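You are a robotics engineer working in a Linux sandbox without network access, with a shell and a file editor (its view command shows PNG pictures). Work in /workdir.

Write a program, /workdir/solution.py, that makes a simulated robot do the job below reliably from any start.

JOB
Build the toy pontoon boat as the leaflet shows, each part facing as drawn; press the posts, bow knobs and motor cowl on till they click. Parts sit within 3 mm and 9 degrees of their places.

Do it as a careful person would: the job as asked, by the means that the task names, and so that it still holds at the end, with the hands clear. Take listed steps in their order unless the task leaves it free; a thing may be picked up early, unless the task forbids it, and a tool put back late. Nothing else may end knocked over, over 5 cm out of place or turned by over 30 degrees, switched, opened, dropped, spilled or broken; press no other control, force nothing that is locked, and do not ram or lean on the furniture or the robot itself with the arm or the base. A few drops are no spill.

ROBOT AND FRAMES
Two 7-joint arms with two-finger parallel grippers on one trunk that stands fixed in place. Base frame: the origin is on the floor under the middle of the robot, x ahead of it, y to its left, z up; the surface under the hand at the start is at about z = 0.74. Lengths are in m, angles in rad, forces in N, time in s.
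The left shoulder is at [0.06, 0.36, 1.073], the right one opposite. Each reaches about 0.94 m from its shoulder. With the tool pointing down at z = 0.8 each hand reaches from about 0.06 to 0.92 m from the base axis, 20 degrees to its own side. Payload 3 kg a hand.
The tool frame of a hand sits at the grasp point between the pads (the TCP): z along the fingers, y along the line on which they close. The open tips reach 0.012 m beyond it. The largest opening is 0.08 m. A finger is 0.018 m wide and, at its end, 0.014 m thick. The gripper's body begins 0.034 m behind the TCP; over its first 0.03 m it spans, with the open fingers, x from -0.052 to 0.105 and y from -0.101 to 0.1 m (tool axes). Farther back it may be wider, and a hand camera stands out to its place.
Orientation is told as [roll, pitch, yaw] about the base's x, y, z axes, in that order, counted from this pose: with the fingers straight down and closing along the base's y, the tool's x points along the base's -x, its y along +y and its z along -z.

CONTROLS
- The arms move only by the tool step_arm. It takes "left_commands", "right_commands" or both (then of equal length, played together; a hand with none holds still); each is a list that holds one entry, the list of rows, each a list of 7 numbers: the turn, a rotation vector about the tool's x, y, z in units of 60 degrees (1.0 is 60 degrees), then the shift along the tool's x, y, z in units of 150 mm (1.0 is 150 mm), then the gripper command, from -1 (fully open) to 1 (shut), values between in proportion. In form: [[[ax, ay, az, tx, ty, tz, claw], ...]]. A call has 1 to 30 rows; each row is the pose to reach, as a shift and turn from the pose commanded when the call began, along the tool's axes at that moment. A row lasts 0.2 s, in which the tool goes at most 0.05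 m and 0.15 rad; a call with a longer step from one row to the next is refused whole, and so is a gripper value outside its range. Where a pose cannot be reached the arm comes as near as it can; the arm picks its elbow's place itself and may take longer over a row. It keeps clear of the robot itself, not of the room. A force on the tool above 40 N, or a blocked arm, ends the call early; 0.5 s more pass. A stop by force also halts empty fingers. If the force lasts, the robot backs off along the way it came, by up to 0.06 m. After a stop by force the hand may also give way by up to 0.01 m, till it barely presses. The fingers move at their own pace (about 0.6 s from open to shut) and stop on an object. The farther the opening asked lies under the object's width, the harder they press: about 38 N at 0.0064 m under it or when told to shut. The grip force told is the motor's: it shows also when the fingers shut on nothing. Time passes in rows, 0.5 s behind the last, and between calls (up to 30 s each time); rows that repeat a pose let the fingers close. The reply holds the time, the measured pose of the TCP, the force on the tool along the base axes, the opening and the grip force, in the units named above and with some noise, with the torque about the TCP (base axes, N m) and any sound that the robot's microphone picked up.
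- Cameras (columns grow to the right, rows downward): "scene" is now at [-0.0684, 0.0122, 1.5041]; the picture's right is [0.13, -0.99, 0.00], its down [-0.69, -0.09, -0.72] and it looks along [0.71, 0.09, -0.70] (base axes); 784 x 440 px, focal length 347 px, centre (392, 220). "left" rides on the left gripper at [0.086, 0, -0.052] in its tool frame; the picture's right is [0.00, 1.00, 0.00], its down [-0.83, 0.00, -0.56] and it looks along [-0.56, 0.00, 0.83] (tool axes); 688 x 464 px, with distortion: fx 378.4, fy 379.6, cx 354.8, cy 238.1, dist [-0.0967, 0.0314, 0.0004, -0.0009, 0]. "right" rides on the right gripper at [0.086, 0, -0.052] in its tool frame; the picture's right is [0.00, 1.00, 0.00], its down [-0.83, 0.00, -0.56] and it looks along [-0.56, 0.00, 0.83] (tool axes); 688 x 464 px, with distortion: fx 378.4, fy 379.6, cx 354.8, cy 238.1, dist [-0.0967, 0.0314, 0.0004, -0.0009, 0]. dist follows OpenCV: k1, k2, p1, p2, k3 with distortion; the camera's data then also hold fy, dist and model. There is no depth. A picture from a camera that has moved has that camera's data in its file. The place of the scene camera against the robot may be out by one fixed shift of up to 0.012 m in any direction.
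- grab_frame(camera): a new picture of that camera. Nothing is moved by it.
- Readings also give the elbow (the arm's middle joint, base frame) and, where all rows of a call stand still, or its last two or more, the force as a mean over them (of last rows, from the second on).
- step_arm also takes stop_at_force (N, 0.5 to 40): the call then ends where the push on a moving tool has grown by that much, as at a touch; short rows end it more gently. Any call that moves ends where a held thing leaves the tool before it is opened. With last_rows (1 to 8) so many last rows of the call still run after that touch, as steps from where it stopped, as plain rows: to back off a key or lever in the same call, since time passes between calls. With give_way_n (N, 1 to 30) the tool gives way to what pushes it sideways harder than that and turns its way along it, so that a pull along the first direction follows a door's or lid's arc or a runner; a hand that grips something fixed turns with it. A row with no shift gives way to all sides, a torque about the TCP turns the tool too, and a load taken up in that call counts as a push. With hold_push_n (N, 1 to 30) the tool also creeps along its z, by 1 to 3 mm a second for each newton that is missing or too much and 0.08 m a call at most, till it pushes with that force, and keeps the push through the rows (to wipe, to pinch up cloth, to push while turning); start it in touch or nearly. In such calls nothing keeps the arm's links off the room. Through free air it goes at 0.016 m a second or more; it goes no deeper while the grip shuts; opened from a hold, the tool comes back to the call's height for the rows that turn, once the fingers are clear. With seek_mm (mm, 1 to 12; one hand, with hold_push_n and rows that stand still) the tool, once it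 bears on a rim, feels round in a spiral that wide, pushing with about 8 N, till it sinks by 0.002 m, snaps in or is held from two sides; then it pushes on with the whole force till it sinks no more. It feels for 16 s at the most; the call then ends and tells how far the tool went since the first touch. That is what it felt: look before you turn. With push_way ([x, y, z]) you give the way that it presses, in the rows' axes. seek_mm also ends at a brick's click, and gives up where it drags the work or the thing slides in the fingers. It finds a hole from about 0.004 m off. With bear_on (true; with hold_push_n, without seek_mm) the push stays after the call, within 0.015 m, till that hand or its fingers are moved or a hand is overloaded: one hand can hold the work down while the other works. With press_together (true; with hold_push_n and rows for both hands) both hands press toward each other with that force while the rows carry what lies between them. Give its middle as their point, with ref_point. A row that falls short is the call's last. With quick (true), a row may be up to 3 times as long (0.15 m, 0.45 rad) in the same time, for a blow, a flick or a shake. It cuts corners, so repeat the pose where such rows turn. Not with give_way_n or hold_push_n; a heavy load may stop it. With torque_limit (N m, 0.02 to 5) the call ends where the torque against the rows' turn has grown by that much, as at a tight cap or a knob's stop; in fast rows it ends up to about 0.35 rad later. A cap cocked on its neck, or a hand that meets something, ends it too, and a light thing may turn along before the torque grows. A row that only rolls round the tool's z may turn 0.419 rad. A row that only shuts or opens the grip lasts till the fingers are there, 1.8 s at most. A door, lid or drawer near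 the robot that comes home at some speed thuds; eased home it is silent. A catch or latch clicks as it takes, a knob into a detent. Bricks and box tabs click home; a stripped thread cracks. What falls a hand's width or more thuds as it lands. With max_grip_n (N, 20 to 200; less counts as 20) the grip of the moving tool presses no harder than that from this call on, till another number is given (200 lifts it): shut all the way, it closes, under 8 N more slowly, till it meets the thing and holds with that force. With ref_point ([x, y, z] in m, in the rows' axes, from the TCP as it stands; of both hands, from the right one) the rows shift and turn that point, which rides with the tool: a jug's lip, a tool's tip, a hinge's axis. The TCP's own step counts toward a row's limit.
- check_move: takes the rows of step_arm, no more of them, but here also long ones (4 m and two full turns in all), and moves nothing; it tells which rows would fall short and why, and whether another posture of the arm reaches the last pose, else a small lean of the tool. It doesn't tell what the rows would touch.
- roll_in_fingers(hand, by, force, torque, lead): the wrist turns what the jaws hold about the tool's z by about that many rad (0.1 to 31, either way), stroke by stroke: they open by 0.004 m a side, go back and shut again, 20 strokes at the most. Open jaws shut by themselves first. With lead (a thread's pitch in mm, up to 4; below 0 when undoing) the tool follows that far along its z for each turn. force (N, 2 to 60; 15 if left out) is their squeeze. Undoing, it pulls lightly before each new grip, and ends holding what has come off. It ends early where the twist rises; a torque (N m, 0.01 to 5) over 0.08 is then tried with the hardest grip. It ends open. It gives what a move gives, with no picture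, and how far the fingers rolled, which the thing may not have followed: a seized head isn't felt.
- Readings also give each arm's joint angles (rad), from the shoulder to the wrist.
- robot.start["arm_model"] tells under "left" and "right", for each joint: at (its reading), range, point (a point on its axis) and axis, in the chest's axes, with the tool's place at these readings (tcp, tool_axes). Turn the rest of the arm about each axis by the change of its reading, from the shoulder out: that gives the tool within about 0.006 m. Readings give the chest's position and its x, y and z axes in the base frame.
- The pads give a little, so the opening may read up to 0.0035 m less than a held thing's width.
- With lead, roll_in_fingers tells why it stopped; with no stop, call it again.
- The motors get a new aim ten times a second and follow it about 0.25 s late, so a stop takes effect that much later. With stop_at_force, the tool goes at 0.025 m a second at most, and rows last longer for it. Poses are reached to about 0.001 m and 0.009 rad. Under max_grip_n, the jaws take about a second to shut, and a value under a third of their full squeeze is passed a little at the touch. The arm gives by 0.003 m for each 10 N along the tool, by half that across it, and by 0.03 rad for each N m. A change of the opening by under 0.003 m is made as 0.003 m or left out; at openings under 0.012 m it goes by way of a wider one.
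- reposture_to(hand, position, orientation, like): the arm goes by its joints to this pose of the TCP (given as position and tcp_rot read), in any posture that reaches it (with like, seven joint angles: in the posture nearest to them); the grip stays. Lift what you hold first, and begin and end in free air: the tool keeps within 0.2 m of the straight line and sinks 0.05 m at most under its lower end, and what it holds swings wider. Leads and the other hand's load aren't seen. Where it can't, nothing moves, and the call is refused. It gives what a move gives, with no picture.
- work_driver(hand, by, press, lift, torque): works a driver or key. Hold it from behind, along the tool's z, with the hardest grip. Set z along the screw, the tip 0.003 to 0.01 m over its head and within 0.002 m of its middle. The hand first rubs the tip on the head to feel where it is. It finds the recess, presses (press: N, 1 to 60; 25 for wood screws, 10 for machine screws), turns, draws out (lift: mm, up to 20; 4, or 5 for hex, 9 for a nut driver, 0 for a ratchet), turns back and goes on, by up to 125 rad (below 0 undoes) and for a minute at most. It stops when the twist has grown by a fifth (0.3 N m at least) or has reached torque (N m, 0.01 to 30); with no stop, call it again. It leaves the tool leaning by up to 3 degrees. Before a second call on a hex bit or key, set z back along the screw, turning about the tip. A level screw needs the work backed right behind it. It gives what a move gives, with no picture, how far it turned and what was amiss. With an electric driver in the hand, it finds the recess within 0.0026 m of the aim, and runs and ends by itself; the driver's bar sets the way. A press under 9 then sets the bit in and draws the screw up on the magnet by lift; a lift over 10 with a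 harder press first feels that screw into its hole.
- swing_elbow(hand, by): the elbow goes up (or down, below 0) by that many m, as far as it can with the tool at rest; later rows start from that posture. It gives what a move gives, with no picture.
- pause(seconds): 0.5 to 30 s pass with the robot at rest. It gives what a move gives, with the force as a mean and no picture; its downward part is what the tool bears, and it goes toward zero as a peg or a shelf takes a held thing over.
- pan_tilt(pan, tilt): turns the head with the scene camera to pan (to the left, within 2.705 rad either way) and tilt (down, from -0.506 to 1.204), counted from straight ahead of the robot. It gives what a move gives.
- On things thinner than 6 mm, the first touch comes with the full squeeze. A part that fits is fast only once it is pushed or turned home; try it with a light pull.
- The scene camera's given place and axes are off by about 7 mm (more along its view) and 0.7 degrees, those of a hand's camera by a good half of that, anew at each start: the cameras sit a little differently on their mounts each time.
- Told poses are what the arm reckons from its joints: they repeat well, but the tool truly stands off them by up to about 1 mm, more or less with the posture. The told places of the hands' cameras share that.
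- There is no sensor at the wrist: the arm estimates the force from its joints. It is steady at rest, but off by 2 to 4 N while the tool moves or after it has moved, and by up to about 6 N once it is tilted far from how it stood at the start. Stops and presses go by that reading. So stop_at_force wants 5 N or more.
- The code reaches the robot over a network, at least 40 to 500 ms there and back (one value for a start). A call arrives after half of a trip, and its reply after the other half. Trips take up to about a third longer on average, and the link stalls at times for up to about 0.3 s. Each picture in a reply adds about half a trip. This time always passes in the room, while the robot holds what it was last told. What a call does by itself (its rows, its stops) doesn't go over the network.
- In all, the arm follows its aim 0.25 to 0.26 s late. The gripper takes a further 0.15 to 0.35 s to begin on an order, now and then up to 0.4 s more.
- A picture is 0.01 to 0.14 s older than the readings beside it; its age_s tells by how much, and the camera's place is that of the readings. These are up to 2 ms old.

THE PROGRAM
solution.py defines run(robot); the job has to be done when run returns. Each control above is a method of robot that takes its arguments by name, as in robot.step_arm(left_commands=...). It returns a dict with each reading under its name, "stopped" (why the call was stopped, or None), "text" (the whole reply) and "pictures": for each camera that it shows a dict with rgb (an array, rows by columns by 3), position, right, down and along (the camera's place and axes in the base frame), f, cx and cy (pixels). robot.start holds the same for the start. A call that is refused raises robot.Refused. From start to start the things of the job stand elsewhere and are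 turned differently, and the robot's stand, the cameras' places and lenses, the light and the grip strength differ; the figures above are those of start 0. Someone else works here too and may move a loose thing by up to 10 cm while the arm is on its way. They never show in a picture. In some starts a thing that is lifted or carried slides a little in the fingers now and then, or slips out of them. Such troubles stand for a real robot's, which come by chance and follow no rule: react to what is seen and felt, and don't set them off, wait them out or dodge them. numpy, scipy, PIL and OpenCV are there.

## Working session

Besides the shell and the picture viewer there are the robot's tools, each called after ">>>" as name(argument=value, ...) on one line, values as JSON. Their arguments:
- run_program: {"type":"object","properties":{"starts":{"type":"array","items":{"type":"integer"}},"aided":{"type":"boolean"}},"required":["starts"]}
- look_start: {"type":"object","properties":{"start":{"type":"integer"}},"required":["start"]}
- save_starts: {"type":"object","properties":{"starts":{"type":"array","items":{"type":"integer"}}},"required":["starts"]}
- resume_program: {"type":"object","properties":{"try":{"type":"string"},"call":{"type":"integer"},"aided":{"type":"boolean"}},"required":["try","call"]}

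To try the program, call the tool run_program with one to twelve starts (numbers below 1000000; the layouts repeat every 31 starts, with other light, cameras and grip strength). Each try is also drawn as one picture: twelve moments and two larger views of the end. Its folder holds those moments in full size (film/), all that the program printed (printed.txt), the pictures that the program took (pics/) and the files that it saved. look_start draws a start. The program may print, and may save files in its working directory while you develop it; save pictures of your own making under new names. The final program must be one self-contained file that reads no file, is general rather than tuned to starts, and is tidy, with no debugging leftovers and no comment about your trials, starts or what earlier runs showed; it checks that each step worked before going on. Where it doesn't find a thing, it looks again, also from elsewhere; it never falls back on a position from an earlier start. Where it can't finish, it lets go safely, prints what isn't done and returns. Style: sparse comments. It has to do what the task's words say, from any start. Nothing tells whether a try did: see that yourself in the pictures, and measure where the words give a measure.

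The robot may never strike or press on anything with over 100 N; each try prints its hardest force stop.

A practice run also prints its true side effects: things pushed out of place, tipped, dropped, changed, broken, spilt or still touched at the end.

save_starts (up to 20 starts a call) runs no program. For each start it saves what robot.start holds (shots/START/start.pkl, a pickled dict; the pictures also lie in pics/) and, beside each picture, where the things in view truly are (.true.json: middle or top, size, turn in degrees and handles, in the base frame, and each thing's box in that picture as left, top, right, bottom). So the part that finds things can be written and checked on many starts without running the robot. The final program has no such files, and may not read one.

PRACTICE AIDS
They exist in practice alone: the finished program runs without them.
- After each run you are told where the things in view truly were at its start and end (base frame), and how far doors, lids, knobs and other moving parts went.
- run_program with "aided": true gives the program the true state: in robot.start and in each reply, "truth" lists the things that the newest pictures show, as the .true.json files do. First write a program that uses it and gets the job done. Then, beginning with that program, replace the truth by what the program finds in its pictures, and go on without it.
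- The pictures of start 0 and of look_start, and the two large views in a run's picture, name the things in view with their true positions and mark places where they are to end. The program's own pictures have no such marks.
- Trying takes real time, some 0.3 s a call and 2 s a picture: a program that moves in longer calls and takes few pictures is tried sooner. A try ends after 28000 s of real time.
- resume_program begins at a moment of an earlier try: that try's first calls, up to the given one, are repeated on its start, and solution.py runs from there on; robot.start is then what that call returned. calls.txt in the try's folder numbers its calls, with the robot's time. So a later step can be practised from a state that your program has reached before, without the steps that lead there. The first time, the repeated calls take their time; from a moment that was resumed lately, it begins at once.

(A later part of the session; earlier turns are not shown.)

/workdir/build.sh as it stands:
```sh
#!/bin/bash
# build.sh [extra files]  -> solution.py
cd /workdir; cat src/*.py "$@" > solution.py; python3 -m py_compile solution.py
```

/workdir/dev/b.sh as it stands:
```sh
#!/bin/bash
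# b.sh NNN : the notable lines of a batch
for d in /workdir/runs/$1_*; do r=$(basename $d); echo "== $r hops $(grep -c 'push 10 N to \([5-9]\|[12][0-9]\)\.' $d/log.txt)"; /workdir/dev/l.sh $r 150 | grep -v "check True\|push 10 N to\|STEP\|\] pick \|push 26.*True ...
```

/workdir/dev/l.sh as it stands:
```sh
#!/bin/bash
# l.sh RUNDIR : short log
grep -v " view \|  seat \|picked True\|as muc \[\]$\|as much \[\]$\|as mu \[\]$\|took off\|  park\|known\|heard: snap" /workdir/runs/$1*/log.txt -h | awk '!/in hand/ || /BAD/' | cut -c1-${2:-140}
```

>>> run_program(starts=[44,46,48,49,50,93,94,96,97,98,100,104])

```text
start 44: the program ran to its end; ended at 1551 s after 744 calls; force stops 0; side effects: none; picture: runs/038_start44/film.png
truly, at the start (base frame, m): boat hull middle [0.827, 0.143, 0.768], turned -71.0 degrees; middle plank middle [0.691, 0.368, 0.749], turned -1.0 degrees; red edged plank middle [0.674, 0.592, 0.749], turned 12.0 degrees; green edged plank middle [0.697, 0.47, 0.749], turned 0.0 degrees; toy bench middle [0.648, 0.023, 0.757], turned -67.0 degrees; toy bench middle [0.734, -0.105, 0.757], turned -57.0 degrees; toy bench middle [0.867, -0.122, 0.757], turned -56.0 degrees; helm console middle [0.927, -0.21, 0.763], turned -61.0 degrees; helm chair middle [0.633, -0.075, 0.761], turned -104.0 degrees; toy table middle [0.647, -0.159, 0.756], turned -79.0 degrees; toy cooler middle [0.731, -0.319, 0.752], turned -121.0 degrees; toy outboard middle [0.743, -0.252, 0.768], turned -83.0 degrees; boat canopy middle [0.599, 0.223, 0.75], turned 2.0 degrees; motor cowl middle [0.625, -0.235, 0.752], turned -55.0 degrees; red bow knob middle [0.699, -0.182, 0.748], turned -106.0 degrees; green bow knob middle [0.569, -0.171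, 0.748], turned -97.0 degrees
truly, at the end (base frame, m): boat hull middle [0.696, 0.238, 0.768], turned -1.0 degrees; middle plank middle [0.705, 0.239, 0.787], turned -1.0 degrees; red edged plank middle [0.705, 0.288, 0.787], turned -1.0 degrees; green edged plank middle [0.704, 0.188, 0.787], turned 0.0 degrees; toy bench middle [0.645, 0.291, 0.804], turned -1.0 degrees; toy bench middle [0.763, 0.289, 0.804], turned -1.0 degrees; toy bench middle [0.762, 0.186, 0.804], turned 179.0 degrees; helm console middle [0.669, 0.19, 0.81], turned -1.0 degrees; helm chair middle [0.626, 0.191, 0.808], turned -1.0 degrees; toy table middle [0.763, 0.238, 0.803], turned -79.0 degrees; toy cooler middle [0.626, 0.239, 0.799], turned 180.0 degrees; toy outboard middle [0.542, 0.24, 0.78], turned 0.0 degrees; boat canopy middle [0.645, 0.239, 0.873], turned -1.0 degrees; motor cowl middle [0.542, 0.24, 0.811], turned -62.0 degrees; red bow knob middle [0.819, 0.295, 0.796], turned 69.0 degrees; green bow knob middle [0.817, 0.179, 0.796], turned -80.0 degrees

start 46: the program ran to its end; ended at 1265 s after 706 calls; force stops 0; side effects: none; picture: runs/038_start46/film.png
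truly, at the start (base frame, m): boat hull middle [0.825, 0.184, 0.768], turned -95.0 degrees; middle plank middle [0.715, 0.426, 0.749], turned -4.0 degrees; red edged plank middle [0.725, 0.622, 0.749], turned 8.0 degrees; green edged plank middle [0.675, 0.502, 0.749], turned 1.0 degrees; toy bench middle [0.645, -0.101, 0.757], turned -90.0 degrees; toy bench middle [0.756, -0.089, 0.757], turned -77.0 degrees; toy bench middle [0.859, -0.117, 0.757], turned -122.0 degrees; helm console middle [0.828, -0.206, 0.763], turned -84.0 degrees; helm chair middle [0.759, -0.174, 0.761], turned -73.0 degrees; toy table middle [0.647, -0.19, 0.756], turned -62.0 degrees; toy cooler middle [0.845, -0.259, 0.752], turned -112.0 degrees; toy outboard middle [0.747, -0.262, 0.768], turned -77.0 degrees; boat canopy middle [0.621, 0.272, 0.75], turned 1.0 degrees; motor cowl middle [0.635, -0.298, 0.752], turned -85.0 degrees; red bow knob middle [0.539, -0.066, 0.748], turned -91.0 degrees; green bow knob middle [0.702, -0.095, 0.748], turned -69.0 degrees
truly, at the end (base frame, m): boat hull middle [0.702, 0.282, 0.768], turned -6.0 degrees; middle plank middle [0.71, 0.281, 0.787], turned -6.0 degrees; red edged plank middle [0.715, 0.331, 0.787], turned -6.0 degrees; green edged plank middle [0.705, 0.231, 0.787], turned -6.0 degrees; toy bench middle [0.655, 0.338, 0.804], turned -6.0 degrees; toy bench middle [0.772, 0.327, 0.804], turned -6.0 degrees; toy bench middle [0.763, 0.223, 0.804], turned 175.0 degrees; helm console middle [0.67, 0.237, 0.81], turned -5.0 degrees; helm chair middle [0.627, 0.241, 0.808], turned -6.0 degrees; toy table middle [0.767, 0.275, 0.803], turned -54.0 degrees; toy cooler middle [0.63, 0.289, 0.799], turned 174.0 degrees; toy outboard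 middle [0.548, 0.297, 0.78], turned -6.0 degrees; boat canopy middle [0.65, 0.286, 0.873], turned -6.0 degrees; motor cowl middle [0.548, 0.297, 0.811], turned 83.0 degrees; red bow knob middle [0.828, 0.328, 0.796], turned -93.0 degrees; green bow knob middle [0.817, 0.212, 0.796], turned -42.0 degrees

start 48: the program ran to its end; ended at 1295 s after 709 calls; force stops 0; side effects: none; picture: runs/038_start48/film.png
truly, at the start (base frame, m): boat hull middle [0.783, 0.138, 0.768], turned -93.0 degrees; middle plank middle [0.768, 0.384, 0.749], turned 4.0 degrees; red edged plank middle [0.716, 0.609, 0.749], turned -5.0 degrees; green edged plank middle [0.726, 0.498, 0.749], turned -2.0 degrees; toy bench middle [0.644, -0.127, 0.757], turned -90.0 degrees; toy bench middle [0.752, -0.13, 0.757], turned -120.0 degrees; toy bench middle [0.834, -0.122, 0.757], turned -98.0 degrees; helm console middle [0.813, -0.201, 0.763], turned -109.0 degrees; helm chair middle [0.69, -0.115, 0.761], turned -88.0 degrees; toy table middle [0.678, -0.209, 0.756], turned -110.0 degrees; toy cooler middle [0.788, -0.285, 0.752], turned -112.0 degrees; toy outboard middle [0.62, -0.226, 0.768], turned -59.0 degrees; boat canopy middle [0.599, 0.236, 0.75], turned 3.0 degrees; motor cowl middle [0.649, -0.288, 0.752], turned -63.0 degrees; red bow knob middle [0.587, -0.137, 0.748], turned -96.0 degrees; green bow knob middle [0.55, -0.17, 0.748], turned -76.0 degrees
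truly, at the end (base frame, m): boat hull middle [0.67, 0.176, 0.768], turned -39.0 degrees; middle plank middle [0.677, 0.171, 0.787], turned -39.0 degrees; red edged plank middle [0.708, 0.209, 0.787], turned -39.0 degrees; green edged plank middle [0.645, 0.132, 0.787], turned -39.0 degrees; toy bench middle [0.754, 0.174, 0.804], turned -39.0 degrees; toy bench middle [0.688, 0.094, 0.804], turned 141.0 degrees; helm console middle [0.618, 0.156, 0.81], turned -39.0 degrees; helm chair middle [0.585, 0.184, 0.808], turned -40.0 degrees; toy table middle [0.722, 0.134, 0.803], turned 31.0 degrees; toy outboard middle [0.55, 0.274, 0.78], turned -39.0 degrees; boat canopy middle [0.63, 0.209, 0.873], turned -39.0 degrees; motor cowl middle [0.55, 0.274, 0.811], turned 76.0 degrees; red bow knob middle [0.801, 0.144, 0.796], turned -121.0 degrees; green bow knob middle [0.727, 0.054, 0.796], turned -142.0 degrees; canopy post middle [0.552, 0.197, 0.829], turned -159.0 degrees; canopy post middle [0.626, 0.287, 0.829], turned -128.0 degrees

start 49: the program ran to its end; ended at 1630 s after 863 calls; force stops 0; side effects: none; picture: runs/038_start49/film.png
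truly, at the start (base frame, m): boat hull middle [0.826, 0.141, 0.768], turned -103.0 degrees; middle plank middle [0.714, 0.384, 0.749], turned 6.0 degrees; red edged plank middle [0.77, 0.615, 0.749], turned -19.0 degrees; green edged plank middle [0.761, 0.487, 0.749], turned 8.0 degrees; toy bench middle [0.678, -0.044, 0.757], turned -100.0 degrees; toy bench middle [0.75, -0.129, 0.757], turned -92.0 degrees; toy bench middle [0.892, -0.093, 0.757], turned -88.0 degrees; helm console middle [0.829, -0.137, 0.763], turned -84.0 degrees; helm chair middle [0.679, -0.14, 0.761], turned -111.0 degrees; toy table middle [0.646, -0.192, 0.756], turned -75.0 degrees; toy cooler middle [0.935, -0.239, 0.752], turned -76.0 degrees; toy outboard middle [0.756, -0.319, 0.768], turned -78.0 degrees; boat canopy middle [0.604, 0.246, 0.75], turned -5.0 degrees; motor cowl middle [0.686, -0.262, 0.752], turned -75.0 degrees; red bow knob middle [0.63, -0.106, 0.748], turned -120.0 degrees; green bow knob middle [0.572, -0.169, 0.748], turned -105.0 degrees
truly, at the end (base frame, m): boat hull middle [0.687, 0.25, 0.768], turned 0.0 degrees; middle plank middle [0.695, 0.249, 0.787], turned 0.0 degrees; red edged plank middle [0.696, 0.3, 0.787], turned 0.0 degrees; green edged plank middle [0.696, 0.199, 0.787], turned 0.0 degrees; toy bench middle [0.636, 0.302, 0.804], turned 0.0 degrees; toy bench middle [0.755, 0.302, 0.804], turned 0.0 degrees; toy bench middle [0.754, 0.197, 0.804], turned 180.0 degrees; helm console middle [0.661, 0.202, 0.81], turned 0.0 degrees; helm chair middle [0.617, 0.202, 0.808], turned 0.0 degrees; toy table middle [0.753, 0.249, 0.803], turned -74.0 degrees; toy cooler middle [0.616, 0.25, 0.799], turned 0.0 degrees; toy outboard middle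 [0.533, 0.25, 0.78], turned 0.0 degrees; boat canopy middle [0.635, 0.249, 0.873], turned 180.0 degrees; motor cowl middle [0.533, 0.25, 0.811], turned 123.0 degrees; red bow knob middle [0.809, 0.307, 0.796], turned -86.0 degrees; green bow knob middle [0.809, 0.191, 0.796], turned -98.0 degrees

start 50: the program ran to its end; ended at 1248 s after 705 calls; force stops 0; side effects: none; picture: runs/038_start50/film.png
truly, at the start (base frame, m): boat hull middle [0.81, 0.178, 0.768], turned -85.0 degrees; middle plank middle [0.68, 0.414, 0.749], turned 0.0 degrees; red edged plank middle [0.764, 0.583, 0.749], turned -1.0 degrees; green edged plank middle [0.74, 0.495, 0.749], turned -1.0 degrees; toy bench middle [0.66, -0.118, 0.757], turned -120.0 degrees; toy bench middle [0.768, -0.048, 0.757], turned -76.0 degrees; toy bench middle [0.878, -0.088, 0.757], turned -76.0 degrees; helm console middle [0.855, -0.203, 0.763], turned -93.0 degrees; helm chair middle [0.807, -0.202, 0.761], turned -100.0 degrees; toy table middle [0.655, -0.218, 0.756], turned -99.0 degrees; toy cooler middle [0.858, -0.281, 0.752], turned -90.0 degrees; toy outboard middle [0.784, -0.278, 0.768], turned -75.0 degrees; boat canopy middle [0.626, 0.242, 0.75], turned 7.0 degrees; motor cowl middle [0.708, -0.323, 0.752], turned -89.0 degrees; red bow knob middle [0.544, -0.089, 0.748], turned -67.0 degrees; green bow knob middle [0.574, -0.22, 0.748], turned -115.0 degrees
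truly, at the end (base frame, m): boat hull middle [0.702, 0.257, 0.768], turned -11.0 degrees; middle plank middle [0.71, 0.255, 0.787], turned -11.0 degrees; red edged plank middle [0.72, 0.305, 0.787], turned -11.0 degrees; green edged plank middle [0.701, 0.206, 0.787], turned -11.0 degrees; toy bench middle [0.662, 0.318, 0.804], turned -11.0 degrees; toy bench middle [0.778, 0.296, 0.804], turned -11.0 degrees; toy bench middle [0.757, 0.193, 0.804], turned 169.0 degrees; helm console middle [0.666, 0.214, 0.81], turned -11.0 degrees; helm chair middle [0.624, 0.223, 0.808], turned -11.0 degrees; toy table middle [0.767, 0.245, 0.803], turned -101.0 degrees; toy cooler middle [0.632, 0.27, 0.799], turned -11.0 degrees; toy outboard middle [0.55, 0.286, 0.78], turned -11.0 degrees; boat canopy middle [0.652, 0.267, 0.873], turned -11.0 degrees; motor cowl middle [0.55, 0.286, 0.811], turned 85.0 degrees; red bow knob middle [0.832, 0.291, 0.796], turned -85.0 degrees; green bow knob middle [0.811, 0.177, 0.796], turned -123.0 degrees

start 93: the program ran to its end; ended at 1369 s after 793 calls; force stops 0; side effects: none; picture: runs/038_start93/film.png
truly, at the start (base frame, m): boat hull middle [0.82, 0.176, 0.768], turned -95.0 degrees; middle plank middle [0.706, 0.401, 0.749], turned -4.0 degrees; red edged plank middle [0.764, 0.621, 0.749], turned 7.0 degrees; green edged plank middle [0.731, 0.482, 0.749], turned 2.0 degrees; toy bench middle [0.652, -0.119, 0.757], turned -54.0 degrees; toy bench middle [0.773, -0.064, 0.757], turned -87.0 degrees; toy bench middle [0.832, -0.127, 0.757], turned -89.0 degrees; helm console middle [0.887, -0.141, 0.763], turned -104.0 degrees; helm chair middle [0.719, -0.125, 0.761], turned -59.0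 degrees; toy table middle [0.675, -0.204, 0.756], turned -92.0 degrees; toy cooler middle [0.87, -0.242, 0.752], turned -51.0 degrees; toy outboard middle [0.781, -0.279, 0.768], turned -99.0 degrees; boat canopy middle [0.646, 0.256, 0.75], turned 8.0 degrees; motor cowl middle [0.792, -0.219, 0.752], turned -56.0 degrees; red bow knob middle [0.573, -0.129, 0.748], turned -122.0 degrees; green bow knob middle [0.558, -0.069, 0.748], turned -73.0 degrees
truly, at the end (base frame, m): boat hull middle [0.69, 0.267, 0.768], turned -5.0 degrees; middle plank middle [0.698, 0.267, 0.787], turned -5.0 degrees; red edged plank middle [0.703, 0.316, 0.787], turned -5.0 degrees; green edged plank middle [0.695, 0.216, 0.787], turned -5.0 degrees; toy bench middle [0.643, 0.323, 0.804], turned -5.0 degrees; toy bench middle [0.761, 0.313, 0.804], turned -5.0 degrees; toy bench middle [0.752, 0.209, 0.804], turned 175.0 degrees; helm console middle [0.66, 0.221, 0.81], turned -5.0 degrees; helm chair middle [0.617, 0.225, 0.808], turned -5.0 degrees; toy table middle [0.756, 0.262, 0.803], turned 69.0 degrees; toy cooler middle [0.619, 0.274, 0.799], turned 176.0 degrees; toy outboard middle [0.536, 0.28, 0.78], turned -5.0 degrees; boat canopy middle [0.638, 0.272, 0.873], turned -5.0 degrees; motor cowl middle [0.536, 0.28, 0.811], turned 115.0 degrees; red bow knob middle [0.816, 0.315, 0.796], turned -117.0 degrees; green bow knob middle [0.806, 0.199, 0.796], turned -75.0 degrees

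start 94: the program ran to its end; ended at 1279 s after 696 calls; force stops 0; side effects: none; picture: runs/038_start94/film.png
truly, at the start (base frame, m): boat hull middle [0.807, 0.159, 0.768], turned -78.0 degrees; middle plank middle [0.717, 0.39, 0.749], turned 0.0 degrees; red edged plank middle [0.778, 0.591, 0.749], turned -2.0 degrees; green edged plank middle [0.717, 0.484, 0.749], turned -1.0 degrees; toy bench middle [0.641, -0.102, 0.757], turned -100.0 degrees; toy bench middle [0.776, -0.114, 0.757], turned -92.0 degrees; toy bench middle [0.885, -0.084, 0.757], turned -104.0 degrees; helm console middle [0.907, -0.211, 0.763], turned -85.0 degrees; helm chair middle [0.707, -0.138, 0.761], turned -90.0 degrees; toy table middle [0.723, -0.066, 0.756], turned -89.0 degrees; toy cooler middle [0.802, -0.184, 0.752], turned -88.0 degrees; toy outboard middle [0.75, -0.244, 0.768], turned -65.0 degrees; boat canopy middle [0.606, 0.251, 0.75], turned -7.0 degrees; motor cowl middle [0.731, -0.303, 0.752], turned -99.0 degrees; red bow knob middle [0.715, -0.184, 0.748], turned -62.0 degrees; green bow knob middle [0.553, -0.133, 0.748], turned -67.0 degrees
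truly, at the end (base frame, m): boat hull middle [0.69, 0.243, 0.768], turned -5.0 degrees; middle plank middle [0.699, 0.242, 0.787], turned -5.0 degrees; red edged plank middle [0.703, 0.292, 0.787], turned -5.0 degrees; green edged plank middle [0.695, 0.192, 0.787], turned -5.0 degrees; toy bench middle [0.643, 0.299, 0.804], turned -5.0 degrees; toy bench middle [0.76, 0.289, 0.804], turned -5.0 degrees; toy bench middle [0.752, 0.186, 0.804], turned 175.0 degrees; helm console middle [0.659, 0.197, 0.81], turned -4.0 degrees; helm chair middle [0.616, 0.201, 0.808], turned -5.0 degrees; toy table middle [0.756, 0.238, 0.803], turned -93.0 degrees; toy cooler middle [0.619, 0.249, 0.799], turned -5.0 degrees; toy outboard middle [0.536, 0.255, 0.78], turned -5.0 degrees; boat canopy middle [0.638, 0.247, 0.873], turned 175.0 degrees; motor cowl middle [0.537, 0.255, 0.811], turned 76.0 degrees; red bow knob middle [0.816, 0.291, 0.796], turned 103.0 degrees; green bow knob middle [0.807, 0.175, 0.796], turned -109.0 degrees

start 96: the program ran to its end; ended at 1296 s after 752 calls; force stops 0; side effects: none; picture: runs/038_start96/film.png
truly, at the start (base frame, m): boat hull middle [0.804, 0.189, 0.768], turned -95.0 degrees; middle plank middle [0.705, 0.405, 0.749], turned 0.0 degrees; red edged plank middle [0.726, 0.587, 0.749], turned 5.0 degrees; green edged plank middle [0.691, 0.471, 0.749], turned -1.0 degrees; toy bench middle [0.677, -0.036, 0.757], turned -92.0 degrees; toy bench middle [0.773, -0.111, 0.757], turned -114.0 degrees; toy bench middle [0.853, -0.106, 0.757], turned -88.0 degrees; helm console middle [0.853, -0.194, 0.763], turned -92.0 degrees; helm chair middle [0.746, -0.217, 0.761], turned -118.0 degrees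; toy table middle [0.692, -0.143, 0.756], turned -102.0 degrees; toy cooler middle [0.852, -0.27, 0.752], turned -52.0 degrees; toy outboard middle [0.632, -0.239, 0.768], turned -88.0 degrees; boat canopy middle [0.614, 0.265, 0.75], turned -8.0 degrees; motor cowl middle [0.74, -0.305, 0.752], turned -93.0 degrees; red bow knob middle [0.573, -0.121, 0.748], turned -84.0 degrees; green bow knob middle [0.697, -0.243, 0.748], turned -112.0 degrees
truly, at the end (base frame, m): boat hull middle [0.695, 0.279, 0.768], turned 0.0 degrees; middle plank middle [0.703, 0.279, 0.787], turned 0.0 degrees; red edged plank middle [0.703, 0.329, 0.787], turned 0.0 degrees; green edged plank middle [0.703, 0.229, 0.787], turned 0.0 degrees; toy bench middle [0.643, 0.331, 0.804], turned 0.0 degrees; toy bench middle [0.76, 0.331, 0.804], turned 0.0 degrees; toy bench middle [0.761, 0.226, 0.804], turned 180.0 degrees; helm console middle [0.667, 0.231, 0.81], turned 0.0 degrees; helm chair middle [0.624, 0.23, 0.808], turned -1.0 degrees; toy table middle [0.761, 0.279, 0.803], turned -103.0 degrees; toy cooler middle [0.623, 0.279, 0.799], turned 0.0 degrees; toy outboard middle [0.54, 0.278, 0.78], turned 0.0 degrees; boat canopy middle [0.643, 0.278, 0.873], turned -180.0 degrees; motor cowl middle [0.54, 0.278, 0.811], turned 84.0 degrees; red bow knob middle [0.816, 0.336, 0.796], turned -77.0 degrees; green bow knob middle [0.816, 0.22, 0.796], turned 69.0 degrees

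start 97: the program ran to its end; ended at 1577 s after 752 calls; force stops 0; side effects: none; picture: runs/038_start97/film.png
truly, at the start (base frame, m): boat hull middle [0.784, 0.121, 0.768], turned -92.0 degrees; middle plank middle [0.67, 0.353, 0.749], turned 0.0 degrees; red edged plank middle [0.772, 0.619, 0.749], turned -12.0 degrees; green edged plank middle [0.712, 0.475, 0.749], turned 0.0 degrees; toy bench middle [0.649, -0.113, 0.757], turned -84.0 degrees; toy bench middle [0.753, -0.129, 0.757], turned -77.0 degrees; toy bench middle [0.826, -0.106, 0.757], turned -78.0 degrees; helm console middle [0.824, -0.215, 0.763], turned -100.0 degrees; helm chair middle [0.743, -0.207, 0.761], turned -90.0 degrees; toy table middle [0.665, -0.242, 0.756], turned -108.0 degrees; toy cooler middle [0.843, -0.271, 0.752], turned -62.0 degrees; toy outboard middle [0.771, -0.284, 0.768], turned -78.0 degrees; boat canopy middle [0.601, 0.218, 0.75], turned -5.0 degrees; motor cowl middle [0.578, -0.238, 0.752], turned -122.0 degrees; red bow knob middle [0.582, -0.111, 0.748], turned -79.0 degrees; green bow knob middle [0.637, -0.192, 0.748], turned -111.0 degrees
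truly, at the end (base frame, m): boat hull middle [0.717, 0.217, 0.768], turned -10.0 degrees; middle plank middle [0.725, 0.216, 0.787], turned -10.0 degrees; red edged plank middle [0.735, 0.265, 0.787], turned -10.0 degrees; green edged plank middle [0.717, 0.167, 0.787], turned -10.0 degrees; toy bench middle [0.676, 0.277, 0.804], turned -9.0 degrees; toy bench middle [0.792, 0.257, 0.804], turned -10.0 degrees; toy bench middle [0.774, 0.155, 0.804], turned 170.0 degrees; helm console middle [0.682, 0.175, 0.81], turned -10.0 degrees; helm chair middle [0.639, 0.182, 0.808], turned -10.0 degrees; toy table middle [0.782, 0.206, 0.803], turned 62.0 degrees; toy cooler middle [0.646, 0.229, 0.799], turned 171.0 degrees; toy outboard middle [0.565, 0.244, 0.78], turned -10.0 degrees; boat canopy middle [0.666, 0.225, 0.873], turned 171.0 degrees; motor cowl middle [0.565, 0.244, 0.811], turned -127.0 degrees; canopy post middle [0.605, 0.178, 0.829], turned -130.0 degrees; canopy post middle [0.624, 0.292, 0.829], turned -163.0 degrees

start 98: the program ran to its end; ended at 1555 s after 857 calls; force stops 0; side effects: none; picture: runs/038_start98/film.png
truly, at the start (base frame, m): boat hull middle [0.774, 0.12, 0.768], turned -90.0 degrees; middle plank middle [0.734, 0.406, 0.749], turned 1.0 degrees; red edged plank middle [0.733, 0.625, 0.749], turned 5.0 degrees; green edged plank middle [0.662, 0.486, 0.749], turned -2.0 degrees; toy bench middle [0.643, -0.124, 0.757], turned -105.0 degrees; toy bench middle [0.753, -0.11, 0.757], turned -79.0 degrees; toy bench middle [0.811, -0.101, 0.757], turned -88.0 degrees; helm console middle [0.809, -0.18, 0.763], turned -76.0 degrees; helm chair middle [0.738, -0.202, 0.761], turned -118.0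 degrees; toy table middle [0.67, -0.21, 0.756], turned -96.0 degrees; toy cooler middle [0.821, -0.245, 0.752], turned -89.0 degrees; toy outboard middle [0.763, -0.281, 0.768], turned -63.0 degrees; boat canopy middle [0.615, 0.281, 0.75], turned -4.0 degrees; motor cowl middle [0.614, -0.232, 0.752], turned -76.0 degrees; red bow knob middle [0.566, -0.125, 0.748], turned -87.0 degrees; green bow knob middle [0.583, -0.056, 0.748], turned -96.0 degrees
truly, at the end (base frame, m): boat hull middle [0.691, 0.277, 0.768], turned 1.0 degrees; middle plank middle [0.699, 0.276, 0.787], turned 1.0 degrees; red edged plank middle [0.698, 0.327, 0.787], turned 1.0 degrees; green edged plank middle [0.699, 0.227, 0.787], turned 0.0 degrees; toy bench middle [0.639, 0.329, 0.804], turned 1.0 degrees; toy bench middle [0.757, 0.225, 0.804], turned -180.0 degrees; toy bench middle [0.756, 0.329, 0.804], turned 1.0 degrees; helm console middle [0.664, 0.228, 0.81], turned 1.0 degrees; helm chair middle [0.62, 0.228, 0.808], turned 0.0 degrees; toy table middle [0.757, 0.277, 0.803], turned 86.0 degrees; toy cooler middle [0.619, 0.275, 0.799], turned 1.0 degrees; toy outboard middle [0.536, 0.275, 0.78], turned -2.0 degrees; boat canopy middle [0.639, 0.276, 0.873], turned -180.0 degrees; motor cowl middle [0.536, 0.275, 0.811], turned -76.0 degrees; red bow knob middle [0.812, 0.336, 0.796], turned -110.0 degrees; green bow knob middle [0.813, 0.22, 0.796], turned 63.0 degrees

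start 100: the program ran to its end; ended at 1681 s after 872 calls; force stops 0; side effects: none; picture: runs/038_start100/film.png
truly, at the start (base frame, m): boat hull middle [0.784, 0.138, 0.768], turned -88.0 degrees; middle plank middle [0.714, 0.395, 0.749], turned 1.0 degrees; red edged plank middle [0.75, 0.62, 0.749], turned 27.0 degrees; green edged plank middle [0.739, 0.47, 0.749], turned 0.0 degrees; toy bench middle [0.687, -0.118, 0.757], turned -100.0 degrees; toy bench middle [0.769, -0.09, 0.757], turned -81.0 degrees; toy bench middle [0.846, -0.128, 0.757], turned -84.0 degrees; helm console middle [0.895, -0.222, 0.763], turned -118.0 degrees; helm chair middle [0.755, -0.235, 0.761], turned -84.0 degrees; toy table middle [0.662, -0.215, 0.756], turned -87.0 degrees; toy cooler middle [0.858, -0.308, 0.752], turned -65.0 degrees; toy outboard middle [0.756, -0.313, 0.768], turned -91.0 degrees; boat canopy middle [0.614, 0.273, 0.75], turned -4.0 degrees; motor cowl middle [0.679, -0.288, 0.752], turned -67.0 degrees; red bow knob middle [0.654, -0.016, 0.748], turned -53.0 degrees; green bow knob middle [0.543, -0.195, 0.748], turned -122.0 degrees
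truly, at the end (base frame, m): boat hull middle [0.689, 0.238, 0.768], turned -9.0 degrees; middle plank middle [0.697, 0.236, 0.787], turned -9.0 degrees; red edged plank middle [0.705, 0.285, 0.787], turned -9.0 degrees; green edged plank middle [0.688, 0.187, 0.787], turned -9.0 degrees; toy bench middle [0.646, 0.297, 0.804], turned -10.0 degrees; toy bench middle [0.762, 0.277, 0.804], turned -10.0 degrees; toy bench middle [0.745, 0.176, 0.804], turned 171.0 degrees; helm console middle [0.653, 0.194, 0.81], turned -9.0 degrees; helm chair middle [0.611, 0.201, 0.808], turned -9.0 degrees; toy table middle [0.754, 0.227, 0.803], turned 69.0 degrees; toy cooler middle [0.618, 0.249, 0.799], turned 170.0 degrees; toy outboard middle [0.536, 0.263, 0.78], turned -10.0 degrees; boat canopy middle [0.638, 0.246, 0.873], turned 170.0 degrees; motor cowl middle [0.536, 0.263, 0.811], turned 93.0 degrees; red bow knob middle [0.818, 0.275, 0.796], turned -31.0 degrees; green bow knob middle [0.799, 0.16, 0.796], turned -143.0 degrees

start 104: the program ran to its end; ended at 1671 s after 781 calls; force stops 0; side effects: none; picture: runs/038_start104/film.png
truly, at the start (base frame, m): boat hull middle [0.799, 0.136, 0.768], turned -96.0 degrees; middle plank middle [0.756, 0.371, 0.749], turned -3.0 degrees; red edged plank middle [0.669, 0.576, 0.749], turned 2.0 degrees; green edged plank middle [0.725, 0.494, 0.749], turned -2.0 degrees; toy bench middle [0.642, -0.129, 0.757], turned -89.0 degrees; toy bench middle [0.712, -0.126, 0.757], turned -98.0 degrees; toy bench middle [0.845, -0.121, 0.757], turned -75.0 degrees; helm console middle [0.837, -0.201, 0.763], turned -72.0 degrees; helm chair middle [0.782, -0.199, 0.761], turned -112.0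 degrees; toy table middle [0.649, -0.224, 0.756], turned -69.0 degrees; toy cooler middle [0.889, -0.218, 0.752], turned -101.0 degrees; toy outboard middle [0.754, -0.308, 0.768], turned -98.0 degrees; boat canopy middle [0.625, 0.245, 0.75], turned -3.0 degrees; motor cowl middle [0.707, -0.251, 0.752], turned -65.0 degrees; red bow knob middle [0.668, -0.05, 0.748], turned -105.0 degrees; green bow knob middle [0.591, -0.135, 0.748], turned -67.0 degrees
truly, at the end (base frame, m): boat hull middle [0.696, 0.225, 0.768], turned -10.0 degrees; middle plank middle [0.704, 0.224, 0.787], turned -10.0 degrees; red edged plank middle [0.713, 0.273, 0.787], turned -10.0 degrees; green edged plank middle [0.695, 0.175, 0.787], turned -10.0 degrees; toy bench middle [0.654, 0.286, 0.804], turned -10.0 degrees; toy bench middle [0.771, 0.265, 0.804], turned -10.0 degrees; toy bench middle [0.752, 0.162, 0.804], turned 170.0 degrees; helm console middle [0.661, 0.183, 0.81], turned -10.0 degrees; helm chair middle [0.618, 0.191, 0.808], turned -10.0 degrees; toy table middle [0.761, 0.215, 0.803], turned -74.0 degrees; toy cooler middle [0.625, 0.238, 0.799], turned -9.0 degrees; toy outboard middle [0.543, 0.252, 0.78], turned -10.0 degrees; boat canopy middle [0.645, 0.235, 0.873], turned 170.0 degrees; motor cowl middle [0.543, 0.252, 0.811], turned 113.0 degrees; red bow knob middle [0.825, 0.262, 0.796], turned -79.0 degrees; green bow knob middle [0.805, 0.147, 0.796], turned -46.0 degrees
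```

```bash
cd /workdir && for d in runs/038_*; do echo "$(basename $d) snaps $(grep -c 'heard: snap' $d/log.txt) printed: $(cat $d/printed.txt | head -3)"; done; dev/b.sh 038 9
```

```text
038_start100 snaps 7 printed: 
038_start104 snaps 7 printed: 
038_start44 snaps 7 printed: 
038_start46 snaps 7 printed: 
038_start48 snaps 7 printed: 
038_start49 snaps 7 printed: 
038_start50 snaps 7 printed: 
038_start93 snaps 7 printed: 
038_start94 snaps 7 printed: 
038_start96 snaps 7 printed: 
038_start97 snaps 7 printed: 
038_start98 snaps 7 printed: 
== 038_start100 hops 6
[107] TROUBLE the green edged plank has slipped out
[108] HUNT green edged plank
[115]    rummaged 30 5 green edged plank True [739. 470. 749.] [0. 0. 1.] 0.95/0.81 0.95/0.96 0.90/0.98
[217]    picked False w 47.9 [-0.3  1.2  0.2]
[348] TROUBLE the bench has slipped out
[349] HUNT bench
[355]    rummaged 78 4 bench True [ 857. -119.  757.] [ 0.   -1.    0.05] 0.93/0.65 0.83/0.68 0.93/0.65
[363]    picked False w 70.9 [-2.1 -2.7 -1.5]
[363] HUNT bench
== 038_start104 hops 2
[31] HUNT cooler
[38]    rummaged 17 12 cooler False [ 500. -193.  752.] [0. 0. 1.] 0.79/0.19 0.21/0.02 0.88/0.34
[48]    rummaged 22 12 cooler False [ 500. -191.  752.] [0. 0. 1.] 0.80/0.20 0.21/0.03 0.88/0.40
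[55]    rummaged 25 12 cooler False [ 500. -191.  753.] [0. 0. 1.] 0.81/0.20 0.20/0.02 0.88/0.31
[64]    rummaged 29 12 cooler True [ 890. -217.  753.] [0. 0. 1.] 0.84/0.95 0.84/0.96 0.89/0.95
[196]    obstacle helm console [ 837. -200.  763.]
[373] TROUBLE there is no room for the bench
[376]    push 7 N to -58.5 False
[379] HUNT bench
== 038_start44 hops 4
[108] TROUBLE the green edged plank has slipped out
[109] HUNT green edged plank
[116]    rummaged 30 5 green edged plank True [698. 467. 749.] [0. 0. 1.] 0.94/0.81 0.96/0.98 0.93/0.98
[250] TROUBLE the bench has slipped out
[251] HUNT bench
[258]    rummaged 60 6 bench True [650.  23. 757.] [0. 0. 1.] 0.87/0.76 0.92/0.88 0.91/0.91
[322] TROUBLE the bench has slipped out
[323] HUNT bench
[331]    rummaged 75 4 bench True [764.  35. 757.] [0. 0. 1.] 0.93/0.80 0.91/0.94 0.90/0.73
== 038_start46 hops 0
[518]    push 26 N to 0.8 False
[529]    push 28 N to 14.4 True
== 038_start48 hops 2
[274] TROUBLE the bench has slipped out
[275] HUNT bench
[281]    rummaged 65 4 bench True [ 747. -120.  757.] [0. 0. 1.] 0.94/0.76 0.97/0.89 0.94/0.94
[328]    obstacle helm console [ 814. -201.  763.]
== 038_start49 hops 4
[315]    obstacle helm console [ 829. -137.  763.]
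[445] TROUBLE the helm console has slipped out
[446] HUNT helm console
[453]    rummaged 92 4 helm console False [723.  28. 830.] [ 0. -0.  1.] 0.19/0.01 0.25/0.00 0.18/0.01
[463]    rummaged 96 4 helm console True [686.  15. 756.] [0. 1. 0.] 0.70/0.85 0.76/0.94 0.71/0.91
[483] HUNT helm console
[490]    rummaged 102 4 helm console True [725.  25. 756.] [0. 1. 0.] 0.58/0.89 0.64/0.85 0.74/0.87
[510] HUNT helm console
[516]    rummaged 108 4 helm console True [729. -28. 763.] [0. 0. 1.] 0.83/0.92 0.87/0.88 0.80/0.90
== 038_start50 hops 0
[105]    picked False w 65.5 [ 0.5 -0.9  0.6]
[272]    obstacle helm console [ 855. -204.  763.]
[522]    push 26 N to 0.5 False
[532]    push 28 N to 14.3 True
== 038_start93 hops 1
[134] TROUBLE the red edged plank has slipped out
[135] HUNT red edged plank
[141]    rummaged 35 4 red edged plank True [767. 619. 749.] [0. 0. 1.] 0.96/0.77 0.80/0.97 0.97/0.84
[712] TROUBLE the post has slipped out
[713] HUNT post
[720]    rummaged 138 4 post True [586. -49. 747.] [-1.  0.  0.] 0.76/0.92 0.88/0.98 0.81/0.98
== 038_start94 hops 2
== 038_start96 hops 6
[61]    picked False w 34.2 [1.4 1.2 1.3]
== 038_start97 hops 2
[55]    picked False w 34.5 [1.9 1.1 0.4]
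[55] HUNT middle plank
[62]    rummaged 21 6 middle plank True [670. 354. 749.] [0. 0. 1.] 0.97/0.98 0.99/0.98 0.89/0.98
[91]    picked False w 64.9 [ 2.2 -0.2  0.8]
[91] HUNT hull
[98]    rummaged 29 1 hull True [718. 217. 768.] [0. 0. 1.] 0.95/0.95 0.98/0.98 0.94/0.93
[185]    obstacle outboard [ 771. -283.  768.]
== 038_start98 hops 0
[245] TROUBLE the bench has slipped out
[246] HUNT bench
[253]    rummaged 56 6 bench True [ 604. -135.  757.] [ 0.   -1.    0.05] 0.86/0.69 0.84/0.71 0.92/0.67
[278] HUNT bench
[286]    rummaged 62 6 bench True [631. 467. 757.] [0. 0. 1.] 0.88/0.87 0.89/0.90 0.86/0.92
[299] TROUBLE the bench has slipped out
[300] HUNT bench
[307]    rummaged 67 6 bench True [627. 459. 757.] [0. 0. 1.] 0.91/0.90 0.87/0.76 0.87/0.75
[349] TROUBLE the bench has slipped out
```

```bash
cd /workdir && dev/l.sh 038_start104 170 | awk -F'[][]' '$2>=340 && $2<=420' | head -24; echo; dev/l.sh 038_start100 170 | awk -F'[][]' '$2>=345 && $2<=470' | head -30; echo; for d in runs/038_*; do dev/l.sh $(basename $d) 150 | grep -h "TROUBLE" ; done | sed 's/^\[[0-9]*\] //' | sort | uniq -c | sort -rn
```

```text
[352]    push 10 N to -0.2 False
[356]    check True [ 0.7  -0.14 -0.01] [0.01 0.41 0.27] sh1.00 c0.94 p0.85 e0.95 f0.86
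[356] STEP 7 bench
[356] pick bench right at [ 845. -120.  740.] yaw -75 cost 3.47 lean 20 open 80 grip [ 0.    0.   17.35] to [750.  35. 740.] -30  
[373] TROUBLE there is no room for the bench
[376]    push 7 N to -58.5 False
[379] STEP 7 bench
[379] HUNT bench
[387]    rummaged 89 4 bench True [715.  32. 757.] [0. 0. 1.] 0.93/0.93 0.92/0.96 0.93/0.88
[387] pick bench left at [715.  32. 740.] yaw -0 cost 0.00 lean 0 open 25 grip [ 0.  12.5 31. ] to [753. 164. 788.] 170  
[410]    push 10 N to 0.5 False
[414]    check True [ 0.35 -0.01 -0.27] [0.05 0.32 0.26] sh1.00 c0.88 p0.66 e0.98 f0.98
[414] STEP 8 helm chair
[414] pick helm chair right at [ 782. -199.  740.] yaw -112 cost 1.85 lean 10 open 23 grip [-8.5   0.   36.38] to [750.  35. 740.] -30  

[348]     step_arm stopped in row 7 (right hand): the held thing left the tool; the comma 0.0163 0.0541 [0.4987, 0.6011, 1.0284] [0.8033, -0.1264, 0.8225] []
[348] TROUBLE the bench has slipped out
[349] STEP 7 bench
[349] HUNT bench
[355]    rummaged 78 4 bench True [ 857. -119.  757.] [ 0.   -1.    0.05] 0.93/0.65 0.83/0.68 0.93/0.65
[355] pick bench right at [ 841. -125.  756.] yaw -67 cost 6.60 lean 30 open 71 grip [-0.   -3.38  6.17] to [ 650. -149.  756.] -37 [ 0.   -1.    0.05] 
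[363]    picked False w 70.9 [-2.1 -2.7 -1.5]
[363] HUNT bench
[369]    rummaged 83 4 bench True [ 857. -119.  757.] [ 0.   -1.    0.05] 0.93/0.73 0.82/0.68 0.93/0.64
[369] pick bench right at [ 842. -125.  756.] yaw -68 cost 7.00 lean 30 open 71 grip [-0.   -3.38  6.17] to [ 650. -149.  756.] -38 [ 0.   -1.    0.05] 
[385] HUNT bench
[392]    rummaged 89 4 bench True [ 661. -134.  757.] [ 0.   -1.    0.05] 0.94/0.79 0.92/0.53 0.94/0.59
[392] pick bench left at [ 651. -147.  756.] yaw -37 cost 6.11 lean 20 open 80 grip [-0.   -2.35 15.13] to [ 635. -130.  746.] -60 [ 0.   -0.34  0.94] 
[411] HUNT bench
[420]    rummaged 95 4 bench True [ 633. -130.  757.] [0. 0. 1.] 0.88/0.79 0.93/0.85 0.94/0.95
[420] pick bench left at [ 633. -130.  740.] yaw -60 cost 0.20 lean 0 open 25 grip [ 0.  12.5 31. ] to [746. 175. 787.] 170  
[444]    push 10 N to 0.6 False
[448]    check True [-0.37 -0.26  1.09] [-0.02 -0.09  0.07] sh1.00 c0.94 p0.78 e0.98 f0.85
[448] STEP 8 helm chair
[448] pick helm chair right at [ 753. -235.  740.] yaw -85 cost 1.33 lean 0 open 23 grip [-8.5  0.  35. ] to [ 650. -125.  740.] -90  
[468] pick helm chair left at [ 650. -125.  740.] yaw -90 cost 0.00 lean 0 open 23 grip [-8.5  0.  35. ] to [611. 201. 786.] -10  

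      8 TROUBLE the bench has slipped out
      3 TROUBLE the post has slipped out
      2 TROUBLE the helm console has slipped out
      2 TROUBLE the green edged plank has slipped out
      1 TROUBLE there is no room for the bench
      1 TROUBLE the red edged plank has slipped out
      1 TROUBLE the motor cowl has slipped out
```

```bash
cd /workdir && ./build.sh && cp solution.py tmp/final_v11.py && wc -l solution.py && grep -n "open(\|pickle\|print(\|truth\|import " solution.py && md5sum solution.py
```

```text
1840 solution.py
7:import contextlib
8:import itertools
9:import re
10:from collections import namedtuple
11:from functools import cache, cached_property, reduce
13:import cv2
14:import numpy as np
15:from scipy.spatial import ConvexHull, KDTree
16:from scipy.spatial.transform import Rotation
1542:    def lay_open(self, thing):
1578:                or not thing.upright and self.lay_open(thing)):
1786:                print(f"Not done: the {step.kind.name} is on its pin, but was not heard to click.")
1836:        print(f"Stopped: {trouble}. Not mounted: {', '.join(step.kind.name for step in job.todo)}.")
1840:        print(f"The hand is not clear of the work: {trouble}.")
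38321c00097c4016efac9aff818c017e  solution.py
```

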